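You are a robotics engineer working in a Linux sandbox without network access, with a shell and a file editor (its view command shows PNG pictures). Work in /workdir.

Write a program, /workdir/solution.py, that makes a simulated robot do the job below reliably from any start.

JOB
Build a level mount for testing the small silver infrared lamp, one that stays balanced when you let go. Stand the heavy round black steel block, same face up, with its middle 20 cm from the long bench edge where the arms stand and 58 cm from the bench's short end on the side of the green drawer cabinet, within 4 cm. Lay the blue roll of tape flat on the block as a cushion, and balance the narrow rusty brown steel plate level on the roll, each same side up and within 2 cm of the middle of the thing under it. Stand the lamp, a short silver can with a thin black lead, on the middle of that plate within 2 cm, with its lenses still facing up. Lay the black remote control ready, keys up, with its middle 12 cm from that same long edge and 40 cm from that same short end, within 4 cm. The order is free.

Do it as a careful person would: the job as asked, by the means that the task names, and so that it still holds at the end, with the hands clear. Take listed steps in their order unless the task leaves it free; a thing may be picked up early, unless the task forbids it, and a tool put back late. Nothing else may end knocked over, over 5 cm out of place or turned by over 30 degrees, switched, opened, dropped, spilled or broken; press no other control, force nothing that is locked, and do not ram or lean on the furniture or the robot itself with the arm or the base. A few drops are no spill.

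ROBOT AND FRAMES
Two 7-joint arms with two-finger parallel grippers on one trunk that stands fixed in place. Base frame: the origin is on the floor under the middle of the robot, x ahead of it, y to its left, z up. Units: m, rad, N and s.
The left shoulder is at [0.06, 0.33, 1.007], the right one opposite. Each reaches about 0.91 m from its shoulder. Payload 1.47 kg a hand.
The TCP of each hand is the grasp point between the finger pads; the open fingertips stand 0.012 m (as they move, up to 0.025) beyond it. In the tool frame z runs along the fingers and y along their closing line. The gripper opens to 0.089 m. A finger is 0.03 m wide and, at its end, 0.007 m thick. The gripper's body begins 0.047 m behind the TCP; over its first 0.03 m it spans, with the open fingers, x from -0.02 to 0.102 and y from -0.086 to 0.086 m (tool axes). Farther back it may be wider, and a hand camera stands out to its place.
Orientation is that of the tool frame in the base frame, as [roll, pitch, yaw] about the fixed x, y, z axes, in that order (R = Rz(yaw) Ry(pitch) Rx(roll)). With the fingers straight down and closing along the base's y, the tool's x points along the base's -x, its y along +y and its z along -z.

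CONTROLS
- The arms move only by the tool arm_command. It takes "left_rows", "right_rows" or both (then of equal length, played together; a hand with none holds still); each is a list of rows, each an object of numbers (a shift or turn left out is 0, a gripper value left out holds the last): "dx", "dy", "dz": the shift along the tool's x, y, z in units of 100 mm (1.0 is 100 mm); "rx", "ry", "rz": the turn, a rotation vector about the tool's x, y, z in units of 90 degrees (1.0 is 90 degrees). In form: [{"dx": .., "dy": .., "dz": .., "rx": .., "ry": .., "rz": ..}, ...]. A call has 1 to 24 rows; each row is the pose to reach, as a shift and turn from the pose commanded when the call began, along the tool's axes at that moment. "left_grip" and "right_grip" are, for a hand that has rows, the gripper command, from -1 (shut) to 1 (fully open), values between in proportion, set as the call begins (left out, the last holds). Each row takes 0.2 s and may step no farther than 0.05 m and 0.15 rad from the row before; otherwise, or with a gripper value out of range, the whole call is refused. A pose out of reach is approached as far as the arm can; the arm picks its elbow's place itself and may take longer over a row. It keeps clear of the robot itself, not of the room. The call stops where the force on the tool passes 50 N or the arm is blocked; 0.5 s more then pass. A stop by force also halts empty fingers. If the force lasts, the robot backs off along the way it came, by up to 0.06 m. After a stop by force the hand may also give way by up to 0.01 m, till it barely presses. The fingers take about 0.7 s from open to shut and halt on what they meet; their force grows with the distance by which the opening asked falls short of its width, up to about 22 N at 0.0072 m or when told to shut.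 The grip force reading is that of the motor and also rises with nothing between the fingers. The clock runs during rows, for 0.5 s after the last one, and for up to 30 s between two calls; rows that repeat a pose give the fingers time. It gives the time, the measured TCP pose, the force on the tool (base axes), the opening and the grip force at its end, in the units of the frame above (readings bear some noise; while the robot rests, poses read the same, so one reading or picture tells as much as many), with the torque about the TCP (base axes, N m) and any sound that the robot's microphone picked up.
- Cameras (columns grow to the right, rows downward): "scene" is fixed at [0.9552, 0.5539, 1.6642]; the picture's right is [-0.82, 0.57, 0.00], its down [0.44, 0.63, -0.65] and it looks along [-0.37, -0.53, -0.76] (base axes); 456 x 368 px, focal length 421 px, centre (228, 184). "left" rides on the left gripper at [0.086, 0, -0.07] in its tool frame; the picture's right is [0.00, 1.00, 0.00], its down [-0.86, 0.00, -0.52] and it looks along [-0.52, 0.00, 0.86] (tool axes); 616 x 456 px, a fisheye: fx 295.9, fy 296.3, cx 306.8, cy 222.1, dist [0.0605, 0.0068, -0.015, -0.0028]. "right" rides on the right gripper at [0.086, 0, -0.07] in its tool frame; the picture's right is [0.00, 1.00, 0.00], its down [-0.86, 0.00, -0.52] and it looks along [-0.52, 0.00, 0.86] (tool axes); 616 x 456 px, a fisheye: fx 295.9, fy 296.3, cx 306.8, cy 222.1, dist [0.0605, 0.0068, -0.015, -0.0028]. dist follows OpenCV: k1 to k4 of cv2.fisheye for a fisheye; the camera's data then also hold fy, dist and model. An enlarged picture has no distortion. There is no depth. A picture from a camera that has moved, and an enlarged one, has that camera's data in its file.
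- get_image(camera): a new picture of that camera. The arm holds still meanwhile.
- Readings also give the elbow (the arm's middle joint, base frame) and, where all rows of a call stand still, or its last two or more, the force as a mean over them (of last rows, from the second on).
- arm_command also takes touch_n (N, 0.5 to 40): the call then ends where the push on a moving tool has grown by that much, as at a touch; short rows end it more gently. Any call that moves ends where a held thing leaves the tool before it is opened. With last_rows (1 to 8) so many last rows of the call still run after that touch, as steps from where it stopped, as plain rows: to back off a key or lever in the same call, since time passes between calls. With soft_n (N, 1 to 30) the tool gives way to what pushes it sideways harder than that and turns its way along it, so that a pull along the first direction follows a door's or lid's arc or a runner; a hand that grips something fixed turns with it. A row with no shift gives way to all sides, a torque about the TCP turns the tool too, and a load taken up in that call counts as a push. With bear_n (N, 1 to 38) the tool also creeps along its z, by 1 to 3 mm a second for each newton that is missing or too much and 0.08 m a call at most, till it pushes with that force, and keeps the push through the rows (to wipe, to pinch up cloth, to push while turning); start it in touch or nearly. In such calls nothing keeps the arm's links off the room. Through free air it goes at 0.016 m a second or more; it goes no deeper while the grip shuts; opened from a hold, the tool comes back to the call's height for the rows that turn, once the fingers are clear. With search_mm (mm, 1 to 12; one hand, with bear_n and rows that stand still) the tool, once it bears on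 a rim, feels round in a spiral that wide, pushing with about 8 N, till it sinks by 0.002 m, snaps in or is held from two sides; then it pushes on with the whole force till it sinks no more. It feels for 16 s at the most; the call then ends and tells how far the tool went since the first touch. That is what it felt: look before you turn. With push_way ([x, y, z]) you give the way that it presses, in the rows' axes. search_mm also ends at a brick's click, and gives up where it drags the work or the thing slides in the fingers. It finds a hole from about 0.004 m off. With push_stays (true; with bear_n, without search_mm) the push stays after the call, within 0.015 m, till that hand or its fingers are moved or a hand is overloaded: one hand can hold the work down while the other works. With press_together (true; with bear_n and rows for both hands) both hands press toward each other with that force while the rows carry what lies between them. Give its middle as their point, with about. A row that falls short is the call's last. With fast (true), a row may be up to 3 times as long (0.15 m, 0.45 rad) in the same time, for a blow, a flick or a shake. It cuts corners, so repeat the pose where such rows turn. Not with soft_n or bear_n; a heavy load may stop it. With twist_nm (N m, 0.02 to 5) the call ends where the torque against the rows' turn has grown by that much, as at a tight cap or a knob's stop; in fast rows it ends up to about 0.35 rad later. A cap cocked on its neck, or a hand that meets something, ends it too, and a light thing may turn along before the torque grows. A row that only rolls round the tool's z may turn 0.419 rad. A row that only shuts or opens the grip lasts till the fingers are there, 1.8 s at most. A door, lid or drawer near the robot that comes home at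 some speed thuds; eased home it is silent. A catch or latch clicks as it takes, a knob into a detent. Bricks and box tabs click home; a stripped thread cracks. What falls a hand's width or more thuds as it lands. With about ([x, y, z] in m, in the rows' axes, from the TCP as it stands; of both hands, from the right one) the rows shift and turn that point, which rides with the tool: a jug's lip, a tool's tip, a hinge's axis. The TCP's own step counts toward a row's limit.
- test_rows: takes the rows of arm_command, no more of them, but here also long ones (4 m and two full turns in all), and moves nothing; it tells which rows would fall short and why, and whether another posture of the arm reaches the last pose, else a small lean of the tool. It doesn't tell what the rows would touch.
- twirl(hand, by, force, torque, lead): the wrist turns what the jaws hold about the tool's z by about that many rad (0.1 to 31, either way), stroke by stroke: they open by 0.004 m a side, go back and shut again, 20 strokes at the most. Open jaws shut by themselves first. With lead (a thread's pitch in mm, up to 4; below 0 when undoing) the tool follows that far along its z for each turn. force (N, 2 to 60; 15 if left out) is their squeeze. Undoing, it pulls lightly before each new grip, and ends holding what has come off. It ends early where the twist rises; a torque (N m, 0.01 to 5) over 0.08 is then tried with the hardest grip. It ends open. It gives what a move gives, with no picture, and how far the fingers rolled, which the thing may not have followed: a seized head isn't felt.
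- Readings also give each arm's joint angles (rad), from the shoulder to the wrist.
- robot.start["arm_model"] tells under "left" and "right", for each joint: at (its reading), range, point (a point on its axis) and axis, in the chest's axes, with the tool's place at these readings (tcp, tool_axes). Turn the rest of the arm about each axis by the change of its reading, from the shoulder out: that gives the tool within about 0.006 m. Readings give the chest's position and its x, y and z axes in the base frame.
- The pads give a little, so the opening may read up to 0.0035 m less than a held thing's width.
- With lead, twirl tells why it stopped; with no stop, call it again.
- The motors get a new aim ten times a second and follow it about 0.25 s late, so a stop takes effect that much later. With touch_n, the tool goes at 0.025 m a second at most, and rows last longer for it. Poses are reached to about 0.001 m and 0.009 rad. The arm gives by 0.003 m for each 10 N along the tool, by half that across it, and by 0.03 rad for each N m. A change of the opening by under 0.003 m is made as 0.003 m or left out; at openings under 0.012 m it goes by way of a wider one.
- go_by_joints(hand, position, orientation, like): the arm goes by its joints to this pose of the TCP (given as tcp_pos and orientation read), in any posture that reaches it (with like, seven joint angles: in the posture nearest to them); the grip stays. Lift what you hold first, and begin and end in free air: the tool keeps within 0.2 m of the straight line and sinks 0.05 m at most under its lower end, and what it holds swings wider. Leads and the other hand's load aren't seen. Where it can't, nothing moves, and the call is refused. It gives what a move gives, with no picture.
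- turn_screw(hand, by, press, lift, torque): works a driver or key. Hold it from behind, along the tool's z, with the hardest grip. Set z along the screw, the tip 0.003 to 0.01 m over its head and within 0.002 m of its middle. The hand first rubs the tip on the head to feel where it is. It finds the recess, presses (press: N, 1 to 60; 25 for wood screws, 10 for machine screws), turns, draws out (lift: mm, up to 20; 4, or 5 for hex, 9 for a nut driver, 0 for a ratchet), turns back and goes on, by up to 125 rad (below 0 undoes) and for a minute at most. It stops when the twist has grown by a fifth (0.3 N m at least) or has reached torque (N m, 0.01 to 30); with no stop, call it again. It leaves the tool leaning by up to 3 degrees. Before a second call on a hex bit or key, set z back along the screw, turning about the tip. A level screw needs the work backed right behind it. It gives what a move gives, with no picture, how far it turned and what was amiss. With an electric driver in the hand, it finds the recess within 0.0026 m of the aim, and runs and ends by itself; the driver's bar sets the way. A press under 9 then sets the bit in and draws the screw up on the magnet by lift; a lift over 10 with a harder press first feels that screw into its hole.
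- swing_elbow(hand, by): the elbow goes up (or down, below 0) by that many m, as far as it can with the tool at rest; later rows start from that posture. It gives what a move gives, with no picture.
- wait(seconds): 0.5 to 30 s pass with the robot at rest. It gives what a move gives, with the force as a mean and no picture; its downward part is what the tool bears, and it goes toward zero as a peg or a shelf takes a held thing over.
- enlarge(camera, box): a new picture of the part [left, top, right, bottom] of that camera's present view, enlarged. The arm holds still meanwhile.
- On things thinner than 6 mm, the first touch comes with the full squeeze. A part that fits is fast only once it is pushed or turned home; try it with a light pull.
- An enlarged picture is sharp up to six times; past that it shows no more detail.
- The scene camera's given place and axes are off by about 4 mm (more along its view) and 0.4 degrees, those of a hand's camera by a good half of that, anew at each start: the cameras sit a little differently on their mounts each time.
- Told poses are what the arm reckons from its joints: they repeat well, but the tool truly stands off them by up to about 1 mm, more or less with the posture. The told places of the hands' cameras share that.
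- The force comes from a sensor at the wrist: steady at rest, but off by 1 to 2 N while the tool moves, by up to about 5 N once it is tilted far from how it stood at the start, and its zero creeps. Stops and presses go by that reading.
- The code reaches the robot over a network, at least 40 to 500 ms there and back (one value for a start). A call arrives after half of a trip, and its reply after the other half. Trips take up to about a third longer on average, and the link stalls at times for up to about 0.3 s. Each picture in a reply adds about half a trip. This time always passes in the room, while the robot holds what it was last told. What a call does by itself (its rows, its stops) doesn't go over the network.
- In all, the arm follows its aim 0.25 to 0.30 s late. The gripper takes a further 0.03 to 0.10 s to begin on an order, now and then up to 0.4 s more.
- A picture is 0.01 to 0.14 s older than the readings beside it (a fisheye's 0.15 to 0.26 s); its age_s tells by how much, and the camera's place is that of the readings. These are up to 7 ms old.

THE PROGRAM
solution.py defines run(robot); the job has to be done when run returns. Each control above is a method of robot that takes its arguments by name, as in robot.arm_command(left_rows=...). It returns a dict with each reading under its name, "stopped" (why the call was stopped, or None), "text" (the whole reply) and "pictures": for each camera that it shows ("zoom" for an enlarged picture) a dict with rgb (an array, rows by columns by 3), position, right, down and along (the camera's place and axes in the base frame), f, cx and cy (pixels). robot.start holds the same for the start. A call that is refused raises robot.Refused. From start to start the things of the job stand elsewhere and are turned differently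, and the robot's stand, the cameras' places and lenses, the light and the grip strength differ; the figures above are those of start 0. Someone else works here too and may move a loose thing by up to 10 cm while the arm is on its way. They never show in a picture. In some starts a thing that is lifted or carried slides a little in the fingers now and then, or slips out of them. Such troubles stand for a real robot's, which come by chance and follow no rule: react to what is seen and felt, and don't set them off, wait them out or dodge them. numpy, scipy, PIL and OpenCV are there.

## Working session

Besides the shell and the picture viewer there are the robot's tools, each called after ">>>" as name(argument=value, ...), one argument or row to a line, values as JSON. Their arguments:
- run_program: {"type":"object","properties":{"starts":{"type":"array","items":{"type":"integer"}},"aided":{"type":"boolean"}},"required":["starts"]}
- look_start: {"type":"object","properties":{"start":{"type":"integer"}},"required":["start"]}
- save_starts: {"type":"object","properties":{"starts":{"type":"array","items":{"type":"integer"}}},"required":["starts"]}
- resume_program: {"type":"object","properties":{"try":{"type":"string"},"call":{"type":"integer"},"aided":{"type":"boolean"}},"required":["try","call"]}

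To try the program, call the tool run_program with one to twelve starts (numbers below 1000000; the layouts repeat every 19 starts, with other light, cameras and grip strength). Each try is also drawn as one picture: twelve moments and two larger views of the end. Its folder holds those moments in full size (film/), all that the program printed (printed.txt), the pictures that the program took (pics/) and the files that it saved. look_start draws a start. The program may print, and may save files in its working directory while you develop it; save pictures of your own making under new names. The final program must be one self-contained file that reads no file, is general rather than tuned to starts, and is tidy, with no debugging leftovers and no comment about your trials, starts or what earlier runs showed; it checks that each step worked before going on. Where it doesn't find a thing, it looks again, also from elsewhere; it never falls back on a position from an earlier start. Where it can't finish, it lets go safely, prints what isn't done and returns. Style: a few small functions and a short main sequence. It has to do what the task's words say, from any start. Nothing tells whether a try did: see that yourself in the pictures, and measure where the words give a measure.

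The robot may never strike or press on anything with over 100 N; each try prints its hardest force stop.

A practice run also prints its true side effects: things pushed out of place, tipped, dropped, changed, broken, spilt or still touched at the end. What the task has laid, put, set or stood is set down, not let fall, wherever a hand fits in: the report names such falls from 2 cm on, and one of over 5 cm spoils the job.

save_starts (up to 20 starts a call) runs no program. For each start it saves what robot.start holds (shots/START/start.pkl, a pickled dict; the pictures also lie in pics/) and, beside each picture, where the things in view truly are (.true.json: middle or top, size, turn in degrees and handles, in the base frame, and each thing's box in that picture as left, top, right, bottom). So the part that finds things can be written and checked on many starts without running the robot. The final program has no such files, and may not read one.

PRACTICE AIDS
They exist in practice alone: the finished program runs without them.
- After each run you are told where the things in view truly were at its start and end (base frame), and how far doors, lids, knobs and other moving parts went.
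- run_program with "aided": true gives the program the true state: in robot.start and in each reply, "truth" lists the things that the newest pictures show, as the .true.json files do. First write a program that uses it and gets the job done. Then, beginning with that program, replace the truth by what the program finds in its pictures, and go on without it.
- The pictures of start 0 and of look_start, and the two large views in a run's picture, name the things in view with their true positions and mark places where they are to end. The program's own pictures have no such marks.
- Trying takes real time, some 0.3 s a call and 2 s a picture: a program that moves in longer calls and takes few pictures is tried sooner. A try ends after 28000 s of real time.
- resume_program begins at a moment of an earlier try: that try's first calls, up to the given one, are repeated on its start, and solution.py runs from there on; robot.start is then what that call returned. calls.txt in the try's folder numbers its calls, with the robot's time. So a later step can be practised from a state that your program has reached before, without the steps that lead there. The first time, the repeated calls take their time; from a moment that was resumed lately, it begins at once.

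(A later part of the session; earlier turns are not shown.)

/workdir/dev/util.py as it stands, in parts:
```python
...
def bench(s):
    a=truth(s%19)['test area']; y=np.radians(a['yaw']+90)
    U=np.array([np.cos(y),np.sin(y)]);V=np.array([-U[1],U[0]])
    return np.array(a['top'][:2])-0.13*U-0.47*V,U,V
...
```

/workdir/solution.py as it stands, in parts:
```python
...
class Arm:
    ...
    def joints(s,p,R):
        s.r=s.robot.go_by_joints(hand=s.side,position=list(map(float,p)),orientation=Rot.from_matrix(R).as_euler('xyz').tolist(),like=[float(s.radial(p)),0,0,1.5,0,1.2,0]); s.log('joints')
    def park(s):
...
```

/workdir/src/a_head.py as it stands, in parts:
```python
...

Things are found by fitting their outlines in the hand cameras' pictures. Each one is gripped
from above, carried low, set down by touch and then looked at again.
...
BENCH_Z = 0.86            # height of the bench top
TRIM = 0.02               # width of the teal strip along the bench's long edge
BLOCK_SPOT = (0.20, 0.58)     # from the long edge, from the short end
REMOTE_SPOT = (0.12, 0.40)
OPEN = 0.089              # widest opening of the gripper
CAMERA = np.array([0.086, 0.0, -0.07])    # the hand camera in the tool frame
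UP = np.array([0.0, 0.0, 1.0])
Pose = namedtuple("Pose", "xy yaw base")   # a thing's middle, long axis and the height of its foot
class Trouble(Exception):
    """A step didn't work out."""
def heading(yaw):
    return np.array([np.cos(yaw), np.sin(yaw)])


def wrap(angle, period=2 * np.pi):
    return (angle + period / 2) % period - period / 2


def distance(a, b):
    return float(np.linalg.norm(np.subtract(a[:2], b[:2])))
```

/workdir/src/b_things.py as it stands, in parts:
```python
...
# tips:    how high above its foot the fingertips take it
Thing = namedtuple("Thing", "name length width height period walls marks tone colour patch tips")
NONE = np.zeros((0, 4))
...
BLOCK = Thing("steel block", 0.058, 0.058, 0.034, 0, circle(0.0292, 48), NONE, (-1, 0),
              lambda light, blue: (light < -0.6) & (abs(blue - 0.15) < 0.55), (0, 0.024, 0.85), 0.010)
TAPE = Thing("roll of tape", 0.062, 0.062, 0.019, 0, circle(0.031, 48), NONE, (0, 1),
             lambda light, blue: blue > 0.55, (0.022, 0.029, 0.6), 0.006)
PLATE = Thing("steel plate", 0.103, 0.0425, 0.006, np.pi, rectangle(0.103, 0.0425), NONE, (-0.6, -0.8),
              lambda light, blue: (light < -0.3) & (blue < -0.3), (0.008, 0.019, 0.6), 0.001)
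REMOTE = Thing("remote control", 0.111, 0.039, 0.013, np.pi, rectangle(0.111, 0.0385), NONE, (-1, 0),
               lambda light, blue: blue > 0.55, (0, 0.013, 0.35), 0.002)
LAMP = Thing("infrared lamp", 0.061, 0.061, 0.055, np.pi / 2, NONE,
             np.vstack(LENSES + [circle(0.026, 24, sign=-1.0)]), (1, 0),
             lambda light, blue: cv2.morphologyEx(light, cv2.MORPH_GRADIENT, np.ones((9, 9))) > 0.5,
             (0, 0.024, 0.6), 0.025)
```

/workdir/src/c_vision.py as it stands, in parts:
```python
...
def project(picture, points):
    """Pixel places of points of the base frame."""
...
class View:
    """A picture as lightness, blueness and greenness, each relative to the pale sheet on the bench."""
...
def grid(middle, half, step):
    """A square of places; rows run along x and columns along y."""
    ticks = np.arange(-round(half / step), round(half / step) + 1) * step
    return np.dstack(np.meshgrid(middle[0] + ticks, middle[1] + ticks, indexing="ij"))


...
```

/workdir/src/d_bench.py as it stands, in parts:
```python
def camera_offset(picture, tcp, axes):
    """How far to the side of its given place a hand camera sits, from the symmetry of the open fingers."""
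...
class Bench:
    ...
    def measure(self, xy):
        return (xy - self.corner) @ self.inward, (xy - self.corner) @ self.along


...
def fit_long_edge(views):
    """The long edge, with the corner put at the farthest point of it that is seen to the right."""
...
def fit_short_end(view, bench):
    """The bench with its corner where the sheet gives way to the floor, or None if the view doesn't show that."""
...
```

```bash
cd /workdir; sed -i 's/^TRIM = 0.02 /TRIM = 0.017/' src/a_head.py
cat > src/e_arm.py <<'E'
# ---------------------------------------------------------------- the arms

Tool = namedtuple("Tool", "tcp yaw lean")   # the fingers close level; the camera is on the side of yaw


def tool_axes(yaw, lean):
    """Fingers down, then leaned toward yaw about their closing line."""
    return Rotation.from_euler("ZY", [yaw, -lean]).as_matrix() @ np.diag([1.0, -1.0, -1.0])


def raised(tool, by):
    return tool._replace(tcp=tool.tcp + by * UP)


def fingertip(opening):
    """How far the fingertips stand beyond the TCP; their links swing forward as they shut."""
    return np.sqrt(0.055 ** 2 - (opening / 2 - 0.009) ** 2) - 0.030


def hand_parts(opening):
    """Boxes of points in the tool frame: fingers, knuckles, body, the box behind it and the camera."""
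    half, tip = opening / 2, fingertip(opening)
    boxes = [((-0.015, 0.015), (side * half, side * (half + 0.012)), (tip - 0.045, tip)) for side in (-1, 1)]
    boxes += [((-0.012, 0.012), (side * half, side * (half + 0.041)), (-0.07, tip - 0.045)) for side in (-1, 1)]
    boxes += [((-0.03, 0.03), (-0.06, 0.06), (-0.15, -0.047)), ((-0.06, -0.03), (-0.03, 0.03), (-0.11, -0.078)),
              ((0.07, 0.105), (-0.02, 0.02), (-0.095, -0.06))]
    return [np.array(list(product(*(np.linspace(*span, 4) for span in box)))) for box in boxes]


def gripping(thing, xy, base, yaw, lean, offset=0.0):
    """The tool's pose with its pads on the thing's sides, offset from the middle along yaw."""
    tip = fingertip(thing.width)
    tcp = xy + (offset - (tip - 0.012) * np.sin(lean)) * heading(yaw)
    return Tool(np.append(tcp, base + thing.tips + tip * np.cos(lean) + 0.015 * np.sin(lean)), yaw, lean)


class Arm:
    def __init__(self, robot, side):
        self.robot, self.side, self.reading = robot, side, robot.start
        self.shoulder = np.array([0.06, 0.33 if side == "left" else -0.33, 1.007])
        outward = 0.5 * np.sign(self.shoulder[1])
        self.rest = Tool(self.shoulder + np.append(0.3 * heading(outward), 0.17), outward, 0.2)
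        self.camera_offset = camera_offset(robot.start["pictures"][side], self.tcp, self.axes)

    @property
    def tcp(self):
        return np.array(self.reading[self.side + "_tcp_pos"])

    @property
    def axes(self):
        return Rotation.from_euler("xyz", self.reading[self.side + "_orientation"]).as_matrix()

    @property
    def opening(self):
        return self.reading[self.side + "_grip_width"]

    @property
    def tool(self):
        axes = self.axes
        yaw = self.unwound(np.arctan2(axes[0, 1], -axes[1, 1]), self.tcp)
        return Tool(self.tcp, yaw, np.arcsin(axes[2, 0]))

    def bearing(self, xy):
        return np.arctan2(xy[1] - self.shoulder[1], xy[0] - self.shoulder[0])

    def unwound(self, yaw, xy):
        return self.bearing(xy) + wrap(yaw - self.bearing(xy))

    def stretch(self, tool):
        """From the shoulder to the wrist joint, which is 0.247 m behind the TCP and 0.076 m off its axis."""
        fingers = np.append(np.sin(tool.lean) * heading(tool.yaw), -np.cos(tool.lean))
        to_wrist = tool.tcp - 0.247 * fingers - self.shoulder
        return np.hypot(to_wrist @ fingers, np.linalg.norm(np.cross(to_wrist, fingers)) - 0.076)

    def reaches(self, *tools):
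        return all(0.17 < self.stretch(tool) < 0.637 and abs(tool.yaw - self.bearing(tool.tcp)) < 2.1 for tool in tools)

    def command(self, rows, **options):
        self.reading = self.robot.arm_command(**{self.side + "_rows": rows}, **options)
        return self.reading["stopped"]

    def move(self, goal, speed=0.2, **options):
        """Goes straight to the goal; returns why it stopped short, or None."""
        while True:
            start, axes = self.tool, self.axes
            turn = np.hypot(goal.yaw - start.yaw, goal.lean - start.lean)
            count = int(max(np.linalg.norm(goal.tcp - start.tcp) / (0.2 * speed), turn / min(0.12, speed))) + 1
            rows = []
            for share in np.arange(1, min(count, 24) + 1) / count:
                tcp, yaw, lean = (a + share * (b - a) for a, b in zip(start, goal))
                rotation = Rotation.from_matrix(axes.T @ tool_axes(yaw, lean)).as_rotvec()
                step = np.append((tcp - start.tcp) @ axes / 0.1, rotation / (np.pi / 2))
                rows.append(dict(zip(("dx", "dy", "dz", "rx", "ry", "rz"), step.tolist())))
            stopped = self.command(rows, **options)
            if stopped or count <= 24:
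                return stopped
            if np.linalg.norm(self.tcp - start.tcp) + abs(self.tool.yaw - start.yaw) < 0.005:
                return "the arm gets no farther"

    def go(self, goal, speed=0.2):
        """A move through free air that has to arrive."""
        stopped = self.move(goal, speed)
        if not stopped and np.linalg.norm(self.tcp - goal.tcp) > 0.003:
            stopped = self.move(goal, speed)
        if stopped or np.linalg.norm(self.tcp - goal.tcp) > 0.02:
            raise Trouble(f"the {self.side} arm didn't arrive ({stopped or 'out of reach'})")

    def within_reach(self, tool):
        """The pose, drawn toward the shoulder as far as it must be."""
        while self.stretch(tool) > 0.63:
            tool = tool._replace(tcp=tool.tcp - np.append(0.004 * heading(self.bearing(tool.tcp)), 0))
        return tool

    def rise(self, z):
        """Straight up to that height, as far as the arm reaches."""
        if self.tcp[2] < z - 0.005:
            tool = self.tool
            self.move(self.within_reach(raised(tool, z - tool.tcp[2])), 0.12)

    def travel(self, goal):
        """Up, across and down, over whatever stands on the bench."""
        self.rise(TRAVEL_Z)
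        if goal.tcp[2] < TRAVEL_Z - 0.005:
            self.go(self.within_reach(raised(goal, TRAVEL_Z - goal.tcp[2])))
        self.go(goal)

    def set_opening(self, opening):
        self.command([{}] * 3, **{self.side + "_grip": float(np.clip(2 * opening / OPEN - 1, -1, 1))})

    def holds(self, thing):
        return -0.005 < self.opening - thing.width < 0.004

    def park(self):
        if np.linalg.norm(self.tcp - self.rest.tcp) > 0.02:
            self.travel(self.rest)

    def unfold(self):
        """Takes up the posture with the elbow up and the hand camera facing outward."""
        angles = Rotation.from_matrix(tool_axes(self.rest.yaw, self.rest.lean)).as_euler("xyz")
        self.reading = self.robot.go_by_joints(
            hand=self.side, position=self.rest.tcp.tolist(), orientation=angles.tolist(),
            like=[float(self.rest.yaw), -0.7, 0.0, 2.1, 0.0, 1.6, 0.0])

    def view(self):
        picture = dict(self.robot.get_image(camera=self.side)["pictures"][self.side])
        picture["position"] = picture["position"] + self.camera_offset * self.axes[:, 1]
        return View(picture, [self.tcp + part @ self.axes.T for part in hand_parts(self.opening)[:4]])

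    def look_down(self, xy, z, turn=0.0):
        """A view from straight above that place, with the camera at height z."""
        yaw = self.bearing(xy) + turn
        lean = np.interp(distance(xy, self.shoulder), (0.35, 0.55, 0.78, 0.88), (0.25, 0.5, 0.55, 0.8))
        if self.opening < OPEN - 0.005:
            self.rise(TRAVEL_Z)
            self.set_opening(OPEN)
        self.travel(self.within_reach(Tool(np.append(xy, z) - tool_axes(yaw, lean) @ CAMERA, yaw, lean)))
        return self.view()


E
sed -i 's/^OPEN = 0.089 .*/TRAVEL_Z = BENCH_Z + 0.15    # the TCP height at which an empty hand clears the things on the bench\n&/' src/a_head.py
cat > src/f_plan.py <<'E'
# ---------------------------------------------------------------- planning a grip

Grip = namedtuple("Grip", "arm yaw lean offset end_yaw")


class Clutter:
    """Rough heights over the bench around a place: what is dark in a view, and the known things."""

    STEP = 0.002

    def __init__(self, view, middle, others, own=None):
        self.xy = grid(middle, 0.26, self.STEP)
        light, _, _, seen = view.at(self.xy, BENCH_Z + 0.01)
        light[~seen] = 0
        thin = cv2.morphologyEx(light, cv2.MORPH_BLACKHAT, np.ones((5, 5))) > 0.6
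        dark = (thin | (light < -1.3)).astype(np.uint8)
        if own:
            dark[self.covered(*own, 0.005)] = 0
        solid = cv2.morphologyEx(dark, cv2.MORPH_OPEN, np.ones((5, 5)))
        depth = cv2.distanceTransform(solid, cv2.DIST_L2, 3) * self.STEP
        self.height = 0.004 * dark + solid * (0.035 + 3 * (depth - 0.03).clip(0))   # what is broad is tall
        for thing, pose in others:
            top = pose.base + thing.height - BENCH_Z
            self.height = np.maximum(self.height, top * self.covered(thing, pose, 0.002))
        self.room = cv2.distanceTransform((self.height == 0).astype(np.uint8), cv2.DIST_L2, 5) * self.STEP
        self.seen = seen

    def covered(self, thing, pose, margin):
        offsets = self.xy - pose.xy
        if thing.length == thing.width:
            return np.linalg.norm(offsets, axis=2) < thing.width / 2 + margin
        return ((abs(offsets @ heading(pose.yaw)) < thing.length / 2 + margin)
                & (abs(offsets @ heading(pose.yaw + np.pi / 2)) < thing.width / 2 + margin))

    def overlap(self, tool, points):
        """How deep the points of the hand would be in the clutter, summed."""
        points = tool.tcp + points @ tool_axes(tool.yaw, tool.lean).T
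        cells = np.clip(np.rint((points[:, :2] - self.xy[0, 0]) / self.STEP).astype(int), 0, len(self.xy) - 1)
        return (BENCH_Z + self.height[cells[:, 0], cells[:, 1]] - points[:, 2]).clip(0, 0.02).sum()

    def free_spot(self, near, room, allowed):
        """The nearest allowed place with that much room around it, or None."""
        away = np.linalg.norm(self.xy - near, axis=2)
        away[(self.room < room) | ~self.seen | ~allowed] = np.inf
        return self.xy.reshape(-1, 2)[away.argmin()] if np.isfinite(away.min()) else None


def wide_open(thing):
    return min(OPEN, thing.width + (0.018 if thing is REMOTE else 0.024))


def plan_grip(arms, thing, pose, end, lift, clutter, end_clutter, failed):
    """The best hand and pose to take the thing and to set it down at end, carried with its foot at lift."""
    points = np.vstack(hand_parts(wide_open(thing)))
    points = np.vstack([points + (0, side * 0.004, 0) for side in (-1, 1)])
    around = np.radians(np.arange(0, 360, 15))
    yaws = pose.yaw + np.array([0, np.pi]) if thing.period else around
    offsets = (0, -0.012, 0.012, -0.024, 0.024) if thing is REMOTE else (0,)
    turn_cost = 1.0 if thing is LAMP else 0.1
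    options = []
    for arm, lean, offset in product(arms, np.radians(np.arange(0, 61, 5)), offsets):
        def costs(place, yaws, clutter):
            for yaw in arm.unwound(yaws, place.xy):
                tool = gripping(thing, place.xy, place.base, yaw, lean, offset)
                if arm.reaches(tool, raised(tool, max(lift - place.base, 0.05))):
                    yield yaw, (0.25 * (yaw - arm.bearing(place.xy)) ** 2 + 15 * max(arm.stretch(tool) - 0.58, 0)
                                + 8 * clutter.overlap(tool, points))

        starts = list(costs(pose, yaws, clutter))
        ends = list(costs(end, np.append(yaws, around), end_clutter)) if starts else []
        for (yaw, cost), (end_yaw, end_cost) in product(starts, ends):
            tried = sum(abs(wrap(yaw - old.yaw, np.pi)) < 0.4 and abs(offset - old.offset) < 0.005 for old in failed)
            cost += end_cost + 1.5 * lean + 15 * abs(offset) + turn_cost * abs(end_yaw - yaw) + tried
            options.append((cost, Grip(arm, yaw, lean, offset, end_yaw)))
    if not options:
        raise Trouble(f"no hand reaches both the {thing.name} and its place")
    return min(options, key=lambda option: option[0])[1]


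E
cat > src/g_job.py <<'E'
# ---------------------------------------------------------------- the job

STACK = [BLOCK, TAPE, PLATE, LAMP]
UNDER = {upper.name: lower for lower, upper in zip(STACK, STACK[1:])}
SPOTS = {BLOCK.name: BLOCK_SPOT, REMOTE.name: REMOTE_SPOT}
ORDER = [BLOCK, TAPE, PLATE, REMOTE, LAMP]


def level(thing):
    """The height of the thing's foot once it is in place."""
    under = UNDER.get(thing.name)
    return level(under) + under.height if under else BENCH_Z


def find(thing, view, near, radius, bases):
    """The thing's pose, at the likeliest of these heights, or None."""
    score, pose = max((match(thing, view, near, radius, base) for base in bases), key=lambda fit: fit[0])
    return pose if score > thing.sure else None


class Job:
    def __init__(self, robot):
        self.robot = robot
        self.arms = [Arm(robot, "left"), Arm(robot, "right")]
        self.bench = None
        self.poses = {}      # where each thing was last seen
        self.views = {}      # the view from above of each thing seen since anything was last touched

    def use(self, arm):
        for other in self.arms:
            if other is not arm:
                other.park()
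        return arm

    def look_down(self, xy, z, turn=0.0):
        arm = min(self.arms, key=lambda arm: distance(xy, arm.shoulder) + 0.08 * (distance(arm.tcp, arm.rest.tcp) < 0.02))
        return self.use(arm).look_down(xy, z, turn)

    def find_bench(self):
        """Follows the long edge to the short end on the robot's right, where the drawer cabinet stands."""
        views = [View(picture) for picture in self.robot.start["pictures"].values()]
        for arm in self.arms:
            arm.unfold()
        for attempt in range(5):
            rough = fit_long_edge(views)
            ahead = 0.1 + 0.03 * attempt
            place = rough.spot(ahead, 0.14) if rough else np.array([0.5, 0.3 * (-1) ** attempt])
            views.append(self.look_down(place, BENCH_Z + 0.42))
            rough = fit_long_edge(views)
            self.bench = rough and fit_short_end(views[-1], rough)
            if self.bench:
                return views[-1]
        raise Trouble("the bench's corner wasn't found")

    def survey(self, end_view):
        """Looks over the middle of the bench, notes the things seen and refines the long edge."""
        views = [self.look_down(self.bench.spot(0.2, along), BENCH_Z + 0.38) for along in (0.45, 0.75)]
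        rough = fit_long_edge(views + [end_view])
        self.bench = rough and fit_short_end(end_view, rough) or self.bench
        for thing in ORDER:
            fits = [match(thing, view, view.picture["position"][:2], 0.36, BENCH_Z) for view in views]
            score, pose = max(fits, key=lambda fit: fit[0])
            if score > 0.8 * thing.sure:
                self.poses[thing.name] = pose

    def look_at(self, thing, xy):
        """Looks for the thing around that place, and again from over it if it isn't right below."""
        bases = {BENCH_Z, level(thing)}
        for _ in range(3):
            near_stack = distance(xy, self.bench.spot(*BLOCK_SPOT)) < 0.12
            view = self.look_down(xy, (level(thing) if near_stack else BENCH_Z) + thing.height + 0.235)
            pose = find(thing, view, xy, 0.16, bases)
            if not pose:
                return False
            if distance(pose.xy, xy) < 0.04:
                self.poses[thing.name], self.views[thing.name] = pose, view
                return True
            xy = pose.xy
        return False

    def locate(self, thing):
        """Finds the thing where it was last seen, else by searching the bench."""
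        if thing.name in self.views:
            return self.poses[thing.name]
        last = self.poses.pop(thing.name, None)
        if last and self.look_at(thing, last.xy):
            return self.poses[thing.name]
        places = [self.bench.spot(*spot) for spot in product((0.15, 0.33), (0.42, 0.62, 0.82))]
        for place in sorted(places, key=lambda place: distance(place, last.xy) if last else 0):
            view = self.look_down(place, BENCH_Z + 0.36)
            score, pose = max((match(thing, view, place, 0.3, base) for base in {BENCH_Z, level(thing)}),
                              key=lambda fit: fit[0])
            if score > 0.8 * thing.sure and self.look_at(thing, pose.xy):
                return self.poses[thing.name]
        raise Trouble(f"the {thing.name} wasn't found")

    def miss(self, thing):
        """How far the thing was from its place when it was last seen; infinite at the wrong height."""
        pose, under = self.poses.get(thing.name), UNDER.get(thing.name)
        if not pose or pose.base != level(thing) or (under and under.name not in self.poses):
            return np.inf
        return distance(pose.xy, self.poses[under.name].xy if under else self.bench.spot(*SPOTS[thing.name]))

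    def clutter(self, view, middle, thing):
        others = [(other, self.poses[other.name]) for other in ORDER if other is not thing and other.name in self.poses]
        return Clutter(view, middle, others, (thing, self.poses[thing.name]))

    def bracket_axis(self, pose):
        """Which line between the lamp's lenses has the screws of its bracket, from a slanting view of both."""
        arm = self.use(min(self.arms, key=lambda arm: distance(pose.xy, arm.shoulder)))
        yaw = arm.bearing(pose.xy) + wrap(pose.yaw + np.pi / 4 - arm.bearing(pose.xy), np.pi / 2)
        arm.travel(arm.within_reach(Tool(np.append(pose.xy + 0.03 * heading(yaw), pose.base + 0.125), yaw, 0.0)))
        view = arm.view()
        pose = find(LAMP, view, pose.xy, 0.012, [pose.base]) or pose
        light = view.layers[..., 0]

        def detail(side):
            u, z = np.meshgrid(np.arange(-0.007, 0.007, 0.0005), np.arange(0.028, 0.042, 0.0005))
            xy = pose.xy + 0.035 * heading(side) + u[..., None] * heading(side + np.pi / 2)
            pixels = project(view.picture, np.dstack([xy, pose.base + z])).astype(np.float32)
            patch = cv2.remap(light, pixels, None, cv2.INTER_LINEAR)
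            return abs(patch - cv2.GaussianBlur(patch, (0, 0), 4)).mean()

        return max((yaw - np.pi / 4, yaw + np.pi / 4), key=detail)

    def pick(self, thing, grip, lift):
        """Checks from close by that the thing is still there, grips it and lifts its foot to that height."""
        arm, pose = self.use(grip.arm), self.poses[thing.name]
        self.views.clear()
        arm.rise(TRAVEL_Z)
        arm.set_opening(wide_open(thing))
        tool = gripping(thing, pose.xy, pose.base, grip.yaw, grip.lean, grip.offset)
        arm.travel(arm.within_reach(raised(tool, max(thing.height - thing.tips + 0.025, 0.055))))
        close = find(thing, arm.view(), pose.xy, 0.02, [pose.base])
        if not close or distance(close.xy, pose.xy) > 0.008:
            raise Trouble(f"the {thing.name} is no longer where it was")
        tool = gripping(thing, (pose.xy + close.xy) / 2, pose.base, grip.yaw, grip.lean, grip.offset)
        arm.move(raised(tool, thing.height - thing.tips + 0.015), 0.025, touch_n=6)
        arm.move(tool, 0.02, touch_n=6)
        if arm.tcp[2] - tool.tcp[2] > 0.002:
            arm.move(tool, 0.008, touch_n=6)
        if arm.tcp[2] - tool.tcp[2] > min(0.3 * thing.height, 0.008):
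            raise Trouble(f"a finger met something beside the {thing.name}")
        arm.set_opening(0)
        if not arm.holds(thing):
            arm.set_opening(wide_open(thing))
            raise Trouble(f"the fingers missed the {thing.name}")
        self.carry(thing, arm, raised(tool, lift - pose.base), 0.06)

    def carry(self, thing, arm, goal, speed=0.1):
        """Moves what the hand holds, and notes where it fell if it is lost on the way."""
        stopped = arm.move(goal, speed)
        if not arm.holds(thing) or stopped:
            self.poses[thing.name] = Pose(arm.tcp[:2], 0.0, BENCH_Z)
            raise Trouble(f"carrying the {thing.name} failed ({stopped or 'it slipped out'})")

    def set_down(self, thing, grip, end):
        """Lowers the thing till it is borne, lets go and draws the hand away upward."""
        arm = grip.arm
        tool = gripping(thing, end.xy, end.base, grip.end_yaw, grip.lean, grip.offset)
        self.carry(thing, arm, raised(tool, arm.tcp[2] - tool.tcp[2]), 0.08)
        self.poses[thing.name] = end
        if not arm.move(raised(tool, 0.012), 0.02, touch_n=4):
            arm.move(raised(tool, -0.012), 0.007, touch_n=3)
        for _ in range(4):
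            height = arm.tcp[2]
            if height - tool.tcp[2] < 0.003 or not arm.holds(thing):
                break
            arm.move(raised(tool, -0.004), 0.007, touch_n=4)
            if height - arm.tcp[2] < 0.001:
                break
        if arm.holds(thing) and arm.tcp[2] - tool.tcp[2] < -0.01:
            raise Trouble(f"nothing bears the {thing.name}")
        arm.set_opening(wide_open(thing))
        arm.move(arm.within_reach(raised(arm.tool, thing.height - thing.tips + 0.035)), 0.06)

    def find_support(self, thing, grip, end):
        """Carries the thing up beside its support, and returns the place on it as the hand's camera sees it."""
        arm, under = grip.arm, UNDER[thing.name]
        sides = [end.xy + 0.1 * heading(grip.end_yaw + turn) for turn in (np.pi, 2.2, -2.2)]
        tools = [gripping(thing, side, end.base, grip.end_yaw, grip.lean) for side in sides]
        tools = [raised(tool, arm.tcp[2] - tool.tcp[2]) for tool in tools]
        for tool in sorted(filter(arm.reaches, tools), key=lambda tool: distance(tool.tcp, arm.tcp)):
            self.carry(thing, arm, tool)
            seen = find(under, arm.view(), end.xy, 0.03, [level(under)])
            if seen:
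                self.poses[under.name] = seen
                return end._replace(xy=seen.xy)
        raise Trouble(f"the {under.name} is no longer where it was")

    def transfer(self, thing, end, end_view, failed):
        """Takes the thing from where it was just seen to end. After trouble on the way it is put back."""
        pose, view = self.poses[thing.name], self.views[thing.name]
        if thing is LAMP:
            pose = pose._replace(yaw=self.bracket_axis(pose))
        lift = self.carry_height(thing, pose, end)
        grip = plan_grip(self.arms, thing, pose, end, lift, self.clutter(view, pose.xy, thing),
                         self.clutter(end_view, end.xy, thing), failed)
        failed.append(grip)
        try:
            self.pick(thing, grip, lift)
            if end.base > pose.base:
                end = self.find_support(thing, grip, end)
            self.set_down(thing, grip, end)
        except Trouble:
            if grip.arm.holds(thing):
                grip.arm.rise(gripping(thing, pose.xy, lift, 0, grip.lean).tcp[2])
                self.set_down(thing, grip._replace(end_yaw=grip.yaw), pose)
            raise

    def carry_height(self, thing, pose, end):
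        """The height of the thing's foot on its way: just over the known things along it, and loose leads."""
        path = np.linspace(pose.xy, end.xy, 30)
        tops = [BENCH_Z + 0.03, pose.base, end.base]
        for other in ORDER:
            seen = self.poses.get(other.name)
            if seen and other is not thing:
                if np.linalg.norm(path - seen.xy, axis=1).min() < (thing.length + other.length) / 2 + 0.02:
                    tops.append(seen.base + other.height)
        return max(tops) + 0.015

    def set_aside(self, thing):
        """Moves the thing to a free part of the bench, away from both places of the job."""
        pose = self.locate(thing)
        view = self.look_down(self.bench.spot(0.2, 0.5), BENCH_Z + 0.36)
        clutter = self.clutter(view, self.bench.spot(0.2, 0.5), thing)
        across, along = self.bench.measure(clutter.xy)
        allowed = (across > 0.06) & (across < 0.35) & (along > 0.36)
        allowed &= np.linalg.norm(clutter.xy - self.bench.spot(*BLOCK_SPOT), axis=2) > 0.13
        spot = clutter.free_spot(pose.xy, thing.length / 2 + 0.015, allowed)
        if spot is None:
            raise Trouble(f"there is no room to set the {thing.name} aside")
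        self.transfer(thing, Pose(spot, 0.0, BENCH_Z), view, [])

    def bench_place(self, thing):
        """A clear place for the thing close to its spot, and the view of it; clears a thing of the job off it."""
        spot = self.bench.spot(*SPOTS[thing.name])
        view = self.look_down(spot, BENCH_Z + 0.3)
        for other in ORDER[1:]:
            seen = other is not thing and find(other, view, spot, 0.12, [BENCH_Z])
            if seen:
                self.poses[other.name] = seen
        clutter = self.clutter(view, spot, thing)
        allowed = np.linalg.norm(clutter.xy - spot, axis=2) < 0.022
        for margin in (0.012, 0.004):
            place = clutter.free_spot(spot, thing.length / 2 + margin, allowed)
            if place is not None:
                return Pose(place, 0.0, BENCH_Z), view
        for other in ORDER[1:]:
            seen = self.poses.get(other.name)
            if other is not thing and seen and distance(seen.xy, spot) < (thing.length + other.length) / 2:
                self.set_aside(other)
                return self.bench_place(thing)
        return Pose(clutter.xy.reshape(-1, 2)[(clutter.room * allowed).argmax()], 0.0, BENCH_Z), view

    def put(self, thing):
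        """Brings the thing to its place, and goes on till it is seen there."""
        under, failed = UNDER.get(thing.name), []
        for attempt in range(7):
            pose = self.locate(thing)
            if self.miss(thing) < (0.028 if not under else 0.009 if attempt < 3 else 0.015):
                return
            try:
                if not under:
                    end, view = self.bench_place(thing)
                elif pose.base == BENCH_Z:
                    self.put(under)
                    end, view = Pose(self.poses[under.name].xy, 0.0, level(thing)), self.views[under.name]
                elif self.miss(thing) < 0.03:
                    end, view = pose._replace(xy=self.poses[under.name].xy), self.views[thing.name]
                else:
                    self.set_aside(thing)
                    continue
                self.locate(thing)
                self.transfer(thing, end, view, failed)
            except Trouble as trouble:
                print("Trying again:", trouble)
                self.views.clear()
        raise Trouble(f"the {thing.name} couldn't be brought to its place")


def run(robot):
    job = Job(robot)
    try:
        job.survey(job.find_bench())
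        for thing in ORDER:
            job.put(thing)
        print("Done.")
    except (Trouble, robot.Refused) as trouble:
        print("Not finished:", trouble)
    for arm in job.arms:
        arm.park()
E
python3 - <<'E'
import re
s=open('/workdir/src/b_things.py').read()
s=s.replace('colour patch tips"','colour patch sure tips"').replace("# tips: ","# sure:    the fit that counts as having found it\n# tips: ")
s=s.replace('0.85), 0.010)','0.85), 0.5, 0.010)').replace('0.6), 0.006)','0.6), 0.55, 0.006)').replace('0.6), 0.001)','0.6), 0.55, 0.001)').replace('0.35), 0.002)','0.35), 0.55, 0.002)').replace('0.6), 0.025)','0.6), 0.47, 0.025)')
open('/workdir/src/b_things.py','w').write(s)
E
cat > dev/tail.py <<'E'


# ================= development logging =================
import pickle as _pk, time as _tm, traceback as _tb
_L=open('log.txt','w'); _PICS=[]; _TR={}; _T0=[0]
_NM={'steel block':'round steel block','roll of tape':'insulating tape','steel plate':'rusty steel plate','remote control':'remote control','infrared lamp':'infrared lamp'}
def _log(*a): print(f'{_T0[0]:.1f}',*a,file=_L,flush=True)
def _note(r):
    for t in r.get('truth') or []:
        if t['name'] in _NM.values():
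            o=_TR.get(t['name']); _TR[t['name']]=t
def _f(x,n=3): return np.round(x,n).tolist()
_cmd=Arm.command
def _command(s,rows,**o):
    st=_cmd(s,rows,**o); r=s.reading; k=s.side; _T0[0]=r['time']; _note(r)
    _log('  ',k[0],len(rows),o or '',_f(s.tcp,4),'F',r[k+'_wrist_force'],'w',r[k+'_grip_width'],'q',_f(r[k+'_joint angles'],1),st or '',[(a,b) for a,b in r.items() if 'sound' in a or 'heard' in a or 'micro' in a] or '')
    if st: _log('TEXT',[l for l in r['text'].split('\n') if not l.startswith(('left_','right_','chest','time','truth'))])
    return st
Arm.command=_command
_vi=View.__init__
def _view(s,p,parts=()):
    _vi(s,p,parts); s.n=len(_PICS); _PICS.append((p,parts,dict(_TR)))
View.__init__=_view
_m=match
def match(th,v,near,radius,base):
    sc,p=_m(th,v,near,radius,base); t=_TR.get(_NM[th.name])
    _log('match',v.n,th.name,'r',radius,'base',round(base,3),'score',round(sc,2),p and (_f(p.xy),round(np.degrees(p.yaw))), t and p and ('err',_f(1000*(p.xy-t['centre'][:2]),0),'z',t['foot_top_z'][0],'tilt',t['tilt']))
    return sc,p
_pg=plan_grip
def plan_grip(arms,th,pose,end,lift,c1,c2,failed):
    t=_tm.time(); g=_pg(arms,th,pose,end,lift,c1,c2,failed)
    _log('PLAN',th.name,g.arm.side,'yaw/lean/end',_f(np.degrees([g.yaw,g.lean,g.end_yaw]),0),'off',g.offset,'lift',round(lift,3),'end',_f(end.xy),'cpu',round(_tm.time()-t,1))
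    return g
_print=print
def print(*a,**k):
    _print(*a,**k)
    if not k: _print(f'{_T0[0]:.1f} SAY',*a,file=_L,flush=True)
_run=run
def run(robot):
    class R:
        def __getattr__(s,n):
            a=getattr(robot,n)
            if n in('get_image','enlarge'):
                def g(**k):
                    r=a(**k); _note(r); return r
                return g
            return a
    _note(robot.start)
    try: _run(R())
    finally:
        _pk.dump(_PICS,open('views.pkl','wb'))
E
cat > build.sh <<'E'
#!/bin/bash
cd /workdir; cat src/[a-z]_*.py > solution.py; cp solution.py dev/sol.py
[ "$1" = dev ] && cat dev/tail.py >> solution.py
python3 -c "import ast;ast.parse(open('/workdir/solution.py').read())"; wc -l solution.py
E
chmod +x build.sh; ./build.sh dev
```

```text
811 solution.py
```

>>> run_program(
  starts=[0,6,1],
  aided=true,
)

```text
start 0: the program ran to its end; ended at 224 s after 130 calls; force stops 0; side effects: none; picture: runs/006_start0/film.png
truly, at the start (base frame, m): round steel block middle [0.783, 0.065, 0.88], turned -10.0 degrees; test area top [0.56, 0.02, 0.86], turned -90.0 degrees; insulating tape middle [0.845, -0.031, 0.872], turned 15.0 degrees; rusty steel plate middle [0.509, -0.062, 0.863], turned -90.0 degrees; infrared lamp middle [0.668, 0.377, 0.895], turned -90.0 degrees; remote control middle [0.747, 0.312, 0.866], turned -90.0 degrees; extension jack middle [0.486, 0.243, 0.866], turned 173.0 degrees; extension plug middle [0.531, 0.215, 0.865], turned -14.0 degrees; camera stand middle [0.498, 0.344, 0.893], turned to -0.0 degrees (shut 0.0, open 70.0); pink power jack middle [0.436, 0.351, 0.866], turned -169.0 degrees; camera B2 video jack middle [0.437, 0.365, 0.867], turned 180.0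 degrees; black power lead middle [0.464, 0.356, 0.869]; black video lead middle [0.464, 0.362, 0.868]; wing nut middle [0.525, 0.339, 0.873], turned to -0.0 degrees (shut 0.0, open 90.0); black extension lead middle [0.547, 0.288, 0.863]; coupler's grey jack middle [0.563, -0.25, 0.867], turned 90.0 degrees
truly, at the end (base frame, m): round steel block middle [0.629, 0.126, 0.877], turned -11.0 degrees; test area top [0.56, 0.02, 0.86], turned -90.0 degrees; insulating tape middle [0.629, 0.129, 0.903], turned -14.0 degrees; rusty steel plate middle [0.628, 0.125, 0.916], turned -21.0 degrees; infrared lamp middle [0.622, 0.123, 0.953], turned -91.0 degrees; remote control middle [0.546, -0.053, 0.866], turned -120.0 degrees; camera stand middle [0.517, 0.469, 0.891], turned to 4.6 degrees (shut 0.0, open 70.0); camera B2 video jack middle [0.437, 0.365, 0.867], turned 180.0 degrees; wing nut middle [0.547, 0.461, 0.91], turned to 0.0 degrees (shut 0.0, open 90.0); pink power jack middle [0.436, 0.351, 0.866], turned -169.0 degrees; camera stand middle [0.498, 0.344, 0.893], turned to -0.0 degrees (shut 0.0, open 70.0); black power lead middle [0.464, 0.356, 0.869]; camera B1 video jack middle [0.49, 0.566, 0.867], turned 67.0 degrees; bullet camera middle [0.539, 0.385, 0.892], turned -104.0 degrees; black video lead middle [0.524, 0.524, 0.872]; red power jack middle [0.497, 0.578, 0.867], turned 142.0 degrees
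truly, parts that move: camera stand turns from 0 (shut) to 70 (open) degrees: -0 at the start, -0 to 4.6 on the way, -0 at the end; wing nut turns from 0 (shut) to 90 (open) degrees: -0 at the start, -0 to -0 on the way, 0 at the end; camera stand turns from 0 (shut) to 70 (open) degrees: 4.6 at the start, 4.6 to 4.6 on the way, 4.6 at the end; camera stand turns from 0 (shut) to 70 (open) degrees: -0 at the start, -0 to -0 on the way, -0 at the end; recorder switch turns from -12 (shut) to 12 (open) degrees: -12 at the start, -12 to -12 on the way, -12 at the end; erase button slides from 0 (shut) to 2 (open) mm: -0 at the start, -0 to -0 on the way, -0 at the end; snapshot button slides from 0 (shut) to 2 (open) mm: -0 at the start, -0 to -0 on the way, -0 at the end; record button slides from 0 (shut) to 2 (open) mm: -0 at the start, -0 to -0 on the way, -0 at the end
Done.

start 6: the program ran to its end; ended at 257 s after 131 calls; force stops 0; side effects: none; picture: runs/006_start6/film.png
truly, at the start (base frame, m): round steel block middle [0.828, -0.102, 0.877], turned -77.0 degrees; test area top [0.51, -0.08, 0.86], turned -90.0 degrees; insulating tape middle [0.771, -0.069, 0.872], turned 97.0 degrees; rusty steel plate middle [0.589, -0.212, 0.863], turned -90.0 degrees; infrared lamp middle [0.618, 0.277, 0.895], turned -90.0 degrees; remote control middle [0.697, 0.212, 0.866], turned -90.0 degrees; camera stand middle [0.448, 0.244, 0.893], turned to -0.0 degrees (shut 0.0, open 70.0); extension jack middle [0.436, 0.143, 0.866], turned 173.0 degrees; pink power jack middle [0.386, 0.251, 0.866], turned -169.0 degrees; black power lead middle [0.414, 0.256, 0.869]; camera B2 video jack middle [0.387, 0.265, 0.867], turned 180.0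 degrees; extension plug middle [0.481, 0.115, 0.865], turned -14.0 degrees; black video lead middle [0.414, 0.262, 0.868]; wing nut middle [0.475, 0.239, 0.873], turned to -0.0 degrees (shut 0.0, open 90.0); black extension lead middle [0.497, 0.188, 0.863]; bullet camera middle [0.489, 0.285, 0.892], turned -104.0 degrees
truly, at the end (base frame, m): round steel block middle [0.575, 0.035, 0.877], turned -61.0 degrees; test area top [0.51, -0.08, 0.86], turned -90.0 degrees; insulating tape middle [0.575, 0.034, 0.903], turned 99.0 degrees; rusty steel plate middle [0.572, 0.03, 0.916], turned -127.0 degrees; infrared lamp middle [0.571, 0.033, 0.953], turned -90.0 degrees; remote control middle [0.495, -0.146, 0.866], turned -120.0 degrees; white terminal plug middle [0.466, 0.544, 0.889], turned 123.0 degrees; big hank's outer power plug middle [0.47, 0.527, 0.887], turned 91.0 degrees; marker pen middle [0.428, -0.41, 0.869], turned -87.0 degrees; camera B1 video jack middle [0.44, 0.466, 0.867], turned 67.0 degrees; red power jack middle [0.447, 0.478, 0.867], turned 142.0 degrees; camera stand middle [0.467, 0.369, 0.891], turned to 4.6 degrees (shut 0.0, open 70.0); wing nut middle [0.496, 0.362, 0.91], turned to 0.0 degrees (shut 0.0, open 90.0); big hank's outer white video plug middle [0.487, 0.544, 0.89], turned 75.0 degrees; thin white lead middle [0.506, 0.513, 0.892]; small hook middle [0.409, 0.626, 0.886], turned -90.0 degrees
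truly, parts that move: camera stand turns from 0 (shut) to 70 (open) degrees: -0 at the start, -0 to 4.6 on the way, 4.6 at the end; wing nut turns from 0 (shut) to 90 (open) degrees: -0 at the start, -0 to -0 on the way, 0 at the end; recorder switch turns from -12 (shut) to 12 (open) degrees: -12 at the start, -12 to -12 on the way, -12 at the end; erase button slides from 0 (shut) to 2 (open) mm: -0 at the start, -0 to -0 on the way, -0 at the end; snapshot button slides from 0 (shut) to 2 (open) mm: -0 at the start, -0 to -0 on the way, -0 at the end; wing nut turns from 0 (shut) to 90 (open) degrees: -0 at the start, -0 to -0 on the way, -0 at the end; wing nut turns from 0 (shut) to 90 (open) degrees: 0 at the start, 0 to 0 on the way, 0 at the end; lamp bracket turns from 0 (shut) to 80 (open) degrees: 0 at the start, 0 to 0.6 on the way, 0.6 at the end
Done.

start 1: the program ran to its end; ended at 196 s after 120 calls; force stops 0; side effects: none; picture: runs/006_start1/film.png
truly, at the start (base frame, m): round steel block middle [0.592, -0.536, 0.879], turned 48.0 degrees; test area top [0.375, -0.417, 0.86], turned -135.0 degrees; insulating tape middle [0.487, -0.565, 0.873], turned -83.0 degrees; rusty steel plate middle [0.405, -0.438, 0.863], turned -135.0 degrees; infrared lamp middle [0.703, -0.241, 0.895], turned -135.0 degrees; remote control middle [0.714, -0.343, 0.866], turned -135.0 degrees; test recorder plug middle [0.239, -0.85, 0.93], turned 135.0 degrees; video coupler lead middle [0.202, -0.676, 0.863]; coupler's green jack middle [0.136, -0.659, 0.867], turned -135.0 degrees; erase button middle [0.366, -0.684, 0.911], slid to -0.0 (shut 0.0, open 0.002); test recorder middle [0.382, -0.757, 0.962], turned 135.0 degrees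; coupler's grey jack middle [0.186, -0.61, 0.867], turned 45.0 degrees; snapshot button middle [0.392, -0.71, 0.911], slid to -0.0 (shut 0.0, open 0.002); test recorder cord middle [0.269, -0.811, 0.871]; marker pen middle [0.084, -0.593, 0.869], turned -132.0 degrees; recorder switch middle [0.369, -0.642, 0.887], turned to -12.0 degrees (shut -12.0, open 12.0)
truly, at the end (base frame, m): round steel block middle [0.502, -0.384, 0.877], turned 48.0 degrees; test area top [0.375, -0.417, 0.86], turned -135.0 degrees; insulating tape middle [0.506, -0.383, 0.903], turned -85.0 degrees; rusty steel plate middle [0.504, -0.381, 0.916], turned -172.0 degrees; infrared lamp middle [0.504, -0.38, 0.953], turned -136.0 degrees; remote control middle [0.318, -0.458, 0.866], turned -134.0 degrees; lamp bracket middle [0.504, -0.38, 0.928], turned to -0.6 degrees (shut 0.0, open 80.0); recorder switch middle [0.369, -0.642, 0.887], turned to -12.0 degrees (shut -12.0, open 12.0); erase button middle [0.366, -0.684, 0.911], slid to -0.0 (shut 0.0, open 0.002); snapshot button middle [0.392, -0.71, 0.911], slid to -0.0 (shut 0.0, open 0.002); coupler's grey jack middle [0.186, -0.61, 0.867], turned 45.0 degrees; record button middle [0.417, -0.735, 0.911], slid to -0.0 (shut 0.0, open 0.002); test recorder middle [0.382, -0.757, 0.962], turned 135.0 degrees; video coupler lead middle [0.202, -0.676, 0.863]; black video test lead middle [0.548, -0.605, 0.874]; coupler's green jack middle [0.136, -0.659, 0.867], turned -135.0 degrees
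truly, parts that move: erase button slides from 0 (shut) to 2 (open) mm: -0 at the start, -0 to -0 on the way, -0 at the end; snapshot button slides from 0 (shut) to 2 (open) mm: -0 at the start, -0 to -0 on the way, -0 at the end; recorder switch turns from -12 (shut) to 12 (open) degrees: -12 at the start, -12 to -12 on the way, -12 at the end; record button slides from 0 (shut) to 2 (open) mm: -0 at the start, -0 to -0 on the way, -0 at the end; camera stand turns from 0 (shut) to 70 (open) degrees: -0 at the start, -0 to -0 on the way, -0 at the end; wing nut turns from 0 (shut) to 90 (open) degrees: -0 at the start, -0 to -0 on the way, 0 at the end; zoom key slides from 0 (shut) to 1 (open) mm: -0 at the start, -0 to -0 on the way, -0 at the end; sequence key slides from 0 (shut) to 1 (open) mm: -0 at the start, -0 to -0 on the way, -0 at the end
Done.
```

```bash
cd /workdir; ls runs/006_start0 runs/006_start0/film | tr '\n' ' '; grep -vE "^[0-9.]+    [lr] |TEXT" runs/006_start6/log.txt | sed "s/'//g" | cut -c1-150
```

```text
runs/006_start0: calls.txt film film.png log.txt pics printed.txt solution.py views.pkl  runs/006_start0/film: 00_0s.png 01_27s.png 02_38s.png 03_55s.png 04_75s.png 05_86s.png 06_106s.png 07_120s.png 08_145s.png 09_173s.png 10_194s.png 11_224s.png 20.2 match 6 steel block r 0.36 base 0.86 score 0.71 ([0.821, -0.099], 0) (err, [-7.0, 3.0], z, 0.86, tilt, 0)
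20.2 match 7 steel block r 0.36 base 0.86 score 0.47 ([0.653, 0.464], 0) (err, [-175.0, 566.0], z, 0.86, tilt, 0)
20.2 match 6 roll of tape r 0.36 base 0.86 score 0.79 ([0.768, -0.066], 0) (err, [-3.0, 3.0], z, 0.86, tilt, 5)
20.2 match 7 roll of tape r 0.36 base 0.86 score 0.72 ([0.777, -0.074], 0) (err, [6.0, -5.0], z, 0.86, tilt, 5)
20.2 match 6 steel plate r 0.36 base 0.86 score 0.75 ([0.586, -0.209], 82) (err, [-3.0, 3.0], z, 0.86, tilt, 0)
20.2 match 7 steel plate r 0.36 base 0.86 score 0.36 ([0.49, 0.274], 56) (err, [-99.0, 486.0], z, 0.86, tilt, 0)
20.2 match 6 remote control r 0.36 base 0.86 score 0.79 ([0.69, 0.211], 0) (err, [-7.0, -1.0], z, 0.86, tilt, 0)
20.2 match 7 remote control r 0.36 base 0.86 score 0.87 ([0.698, 0.214], 0) (err, [1.0, 2.0], z, 0.86, tilt, 0)
20.2 match 6 infrared lamp r 0.36 base 0.86 score 0.3 ([0.625, 0.243], 84) (err, [7.0, -34.0], z, 0.873, tilt, 0)
20.2 match 7 infrared lamp r 0.36 base 0.86 score 0.54 ([0.618, 0.278], 61) (err, [-0.0, 1.0], z, 0.873, tilt, 0)
29.7 match 8 steel block r 0.16 base 0.86 score 0.74 ([0.828, -0.1], 0) (err, [-0.0, 2.0], z, 0.86, tilt, 0)
32.6 match 9 roll of tape r 0.12 base 0.86 score 0.0 None None
32.6 match 9 steel plate r 0.12 base 0.86 score 0.0 None None
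32.6 match 9 remote control r 0.12 base 0.86 score 0.0 None None
32.6 match 9 infrared lamp r 0.12 base 0.86 score 0.24 ([0.64, 0.129], 9) (err, [22.0, -148.0], z, 0.873, tilt, 0)
32.6 PLAN steel block right yaw/lean/end [15.0, 40.0, 30.0] off 0 lift 0.905 end [0.575, 0.035] cpu 0.1
45.3 match 10 steel block r 0.02 base 0.86 score 0.57 ([0.827, -0.1], 0) (err, [-1.0, 2.0], z, 0.86, tilt, 0)
72.9 match 11 steel block r 0.16 base 0.86 score 0.83 ([0.572, 0.036], 0) (err, [-3.0, 1.0], z, 0.86, tilt, 0)
76.0 match 12 roll of tape r 0.16 base 0.86 score 0.84 ([0.768, -0.066], 0) (err, [-2.0, 2.0], z, 0.86, tilt, 5)
76.0 match 12 roll of tape r 0.16 base 0.894 score 0.0 None None
76.0 PLAN roll of tape right yaw/lean/end [30.0, 25.0, 30.0] off 0 lift 0.909 end [0.572, 0.036] cpu 0.1
81.3 match 13 roll of tape r 0.02 base 0.86 score 0.85 ([0.768, -0.068], 0) (err, [-2.0, 0.0], z, 0.86, tilt, 5)
92.3 match 14 steel block r 0.03 base 0.86 score 0.81 ([0.573, 0.033], 0) (err, [-2.0, -2.0], z, 0.86, tilt, 0)
105.2 match 15 roll of tape r 0.16 base 0.86 score 0.45 ([0.575, 0.036], 0) (err, [0.0, 2.0], z, 0.894, tilt, 0)
105.2 match 15 roll of tape r 0.16 base 0.894 score 0.84 ([0.573, 0.034], 0) (err, [-2.0, 0.0], z, 0.894, tilt, 0)
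108.6 match 16 steel plate r 0.16 base 0.86 score 0.81 ([0.587, -0.208], 82) (err, [-2.0, 4.0], z, 0.86, tilt, 0)
108.6 match 16 steel plate r 0.16 base 0.913 score 0.35 ([0.592, -0.199], 81) (err, [3.0, 13.0], z, 0.86, tilt, 0)
108.6 PLAN steel plate right yaw/lean/end [82.0, 0.0, 45.0] off 0 lift 0.928 end [0.573, 0.034] cpu 0.1
116.1 match 17 steel plate r 0.02 base 0.86 score 0.79 ([0.587, -0.211], 82) (err, [-2.0, 1.0], z, 0.86, tilt, 0)
126.8 match 18 roll of tape r 0.03 base 0.894 score 0.77 ([0.572, 0.033], 0) (err, [-3.0, -1.0], z, 0.894, tilt, 0)
141.4 match 19 steel plate r 0.16 base 0.86 score 0.47 ([0.562, 0.022], 46) (err, [-10.0, -8.0], z, 0.913, tilt, 0)
141.4 match 19 steel plate r 0.16 base 0.913 score 0.81 ([0.57, 0.033], 46) (err, [-2.0, 3.0], z, 0.913, tilt, 0)
151.5 match 20 remote control r 0.16 base 0.86 score 0.8 ([0.695, 0.215], 0) (err, [-2.0, 3.0], z, 0.86, tilt, 0)
160.3 match 21 roll of tape r 0.12 base 0.86 score 0.0 None None
160.3 match 21 steel plate r 0.12 base 0.86 score 0.0 None None
160.3 match 21 infrared lamp r 0.12 base 0.86 score 0.22 ([0.391, -0.126], 88) (err, [-227.0, -403.0], z, 0.873, tilt, 0)
160.3 PLAN remote control left yaw/lean/end [0.0, 5.0, -30.0] off -0.024 lift 0.934 end [0.494, -0.145] cpu 0.2
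172.6 match 22 remote control r 0.02 base 0.86 score 0.84 ([0.697, 0.214], 0) (err, [0.0, 2.0], z, 0.86, tilt, 0)
205.9 match 23 remote control r 0.16 base 0.86 score 0.87 ([0.492, -0.145], 150) (err, [-3.0, 1.0], z, 0.86, tilt, 0)
214.4 match 24 infrared lamp r 0.16 base 0.86 score 0.69 ([0.618, 0.277], 62) (err, [-0.0, 0.0], z, 0.873, tilt, 0)
214.4 match 24 infrared lamp r 0.16 base 0.919 score 0.35 ([0.69, 0.354], 54) (err, [72.0, 77.0], z, 0.873, tilt, 0)
218.5 match 25 steel plate r 0.16 base 0.86 score 0.54 ([0.567, 0.023], 46) (err, [-5.0, -7.0], z, 0.913, tilt, 0)
218.5 match 25 steel plate r 0.16 base 0.913 score 0.84 ([0.572, 0.034], 44) (err, [-0.0, 4.0], z, 0.913, tilt, 0)
222.7 match 26 infrared lamp r 0.012 base 0.86 score 0.66 ([0.618, 0.279], 60) (err, [-0.0, 2.0], z, 0.873, tilt, 0)
222.7 PLAN infrared lamp left yaw/lean/end [-28.0, 0.0, -28.0] off 0 lift 0.934 end [0.572, 0.034] cpu 0.0
229.2 match 27 infrared lamp r 0.02 base 0.86 score 0.7 ([0.619, 0.279], 58) (err, [1.0, 2.0], z, 0.873, tilt, 0)
240.5 match 28 steel plate r 0.03 base 0.913 score 0.86 ([0.571, 0.034], 44) (err, [-1.0, 4.0], z, 0.913, tilt, 0)
252.9 match 29 infrared lamp r 0.16 base 0.86 score 0.28 ([0.502, 0.123], 63) (err, [-69.0, 90.0], z, 0.931, tilt, 1)
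252.9 match 29 infrared lamp r 0.16 base 0.919 score 0.67 ([0.57, 0.035], 62) (err, [-1.0, 2.0], z, 0.931, tilt, 1)
252.9 SAY Done.
```

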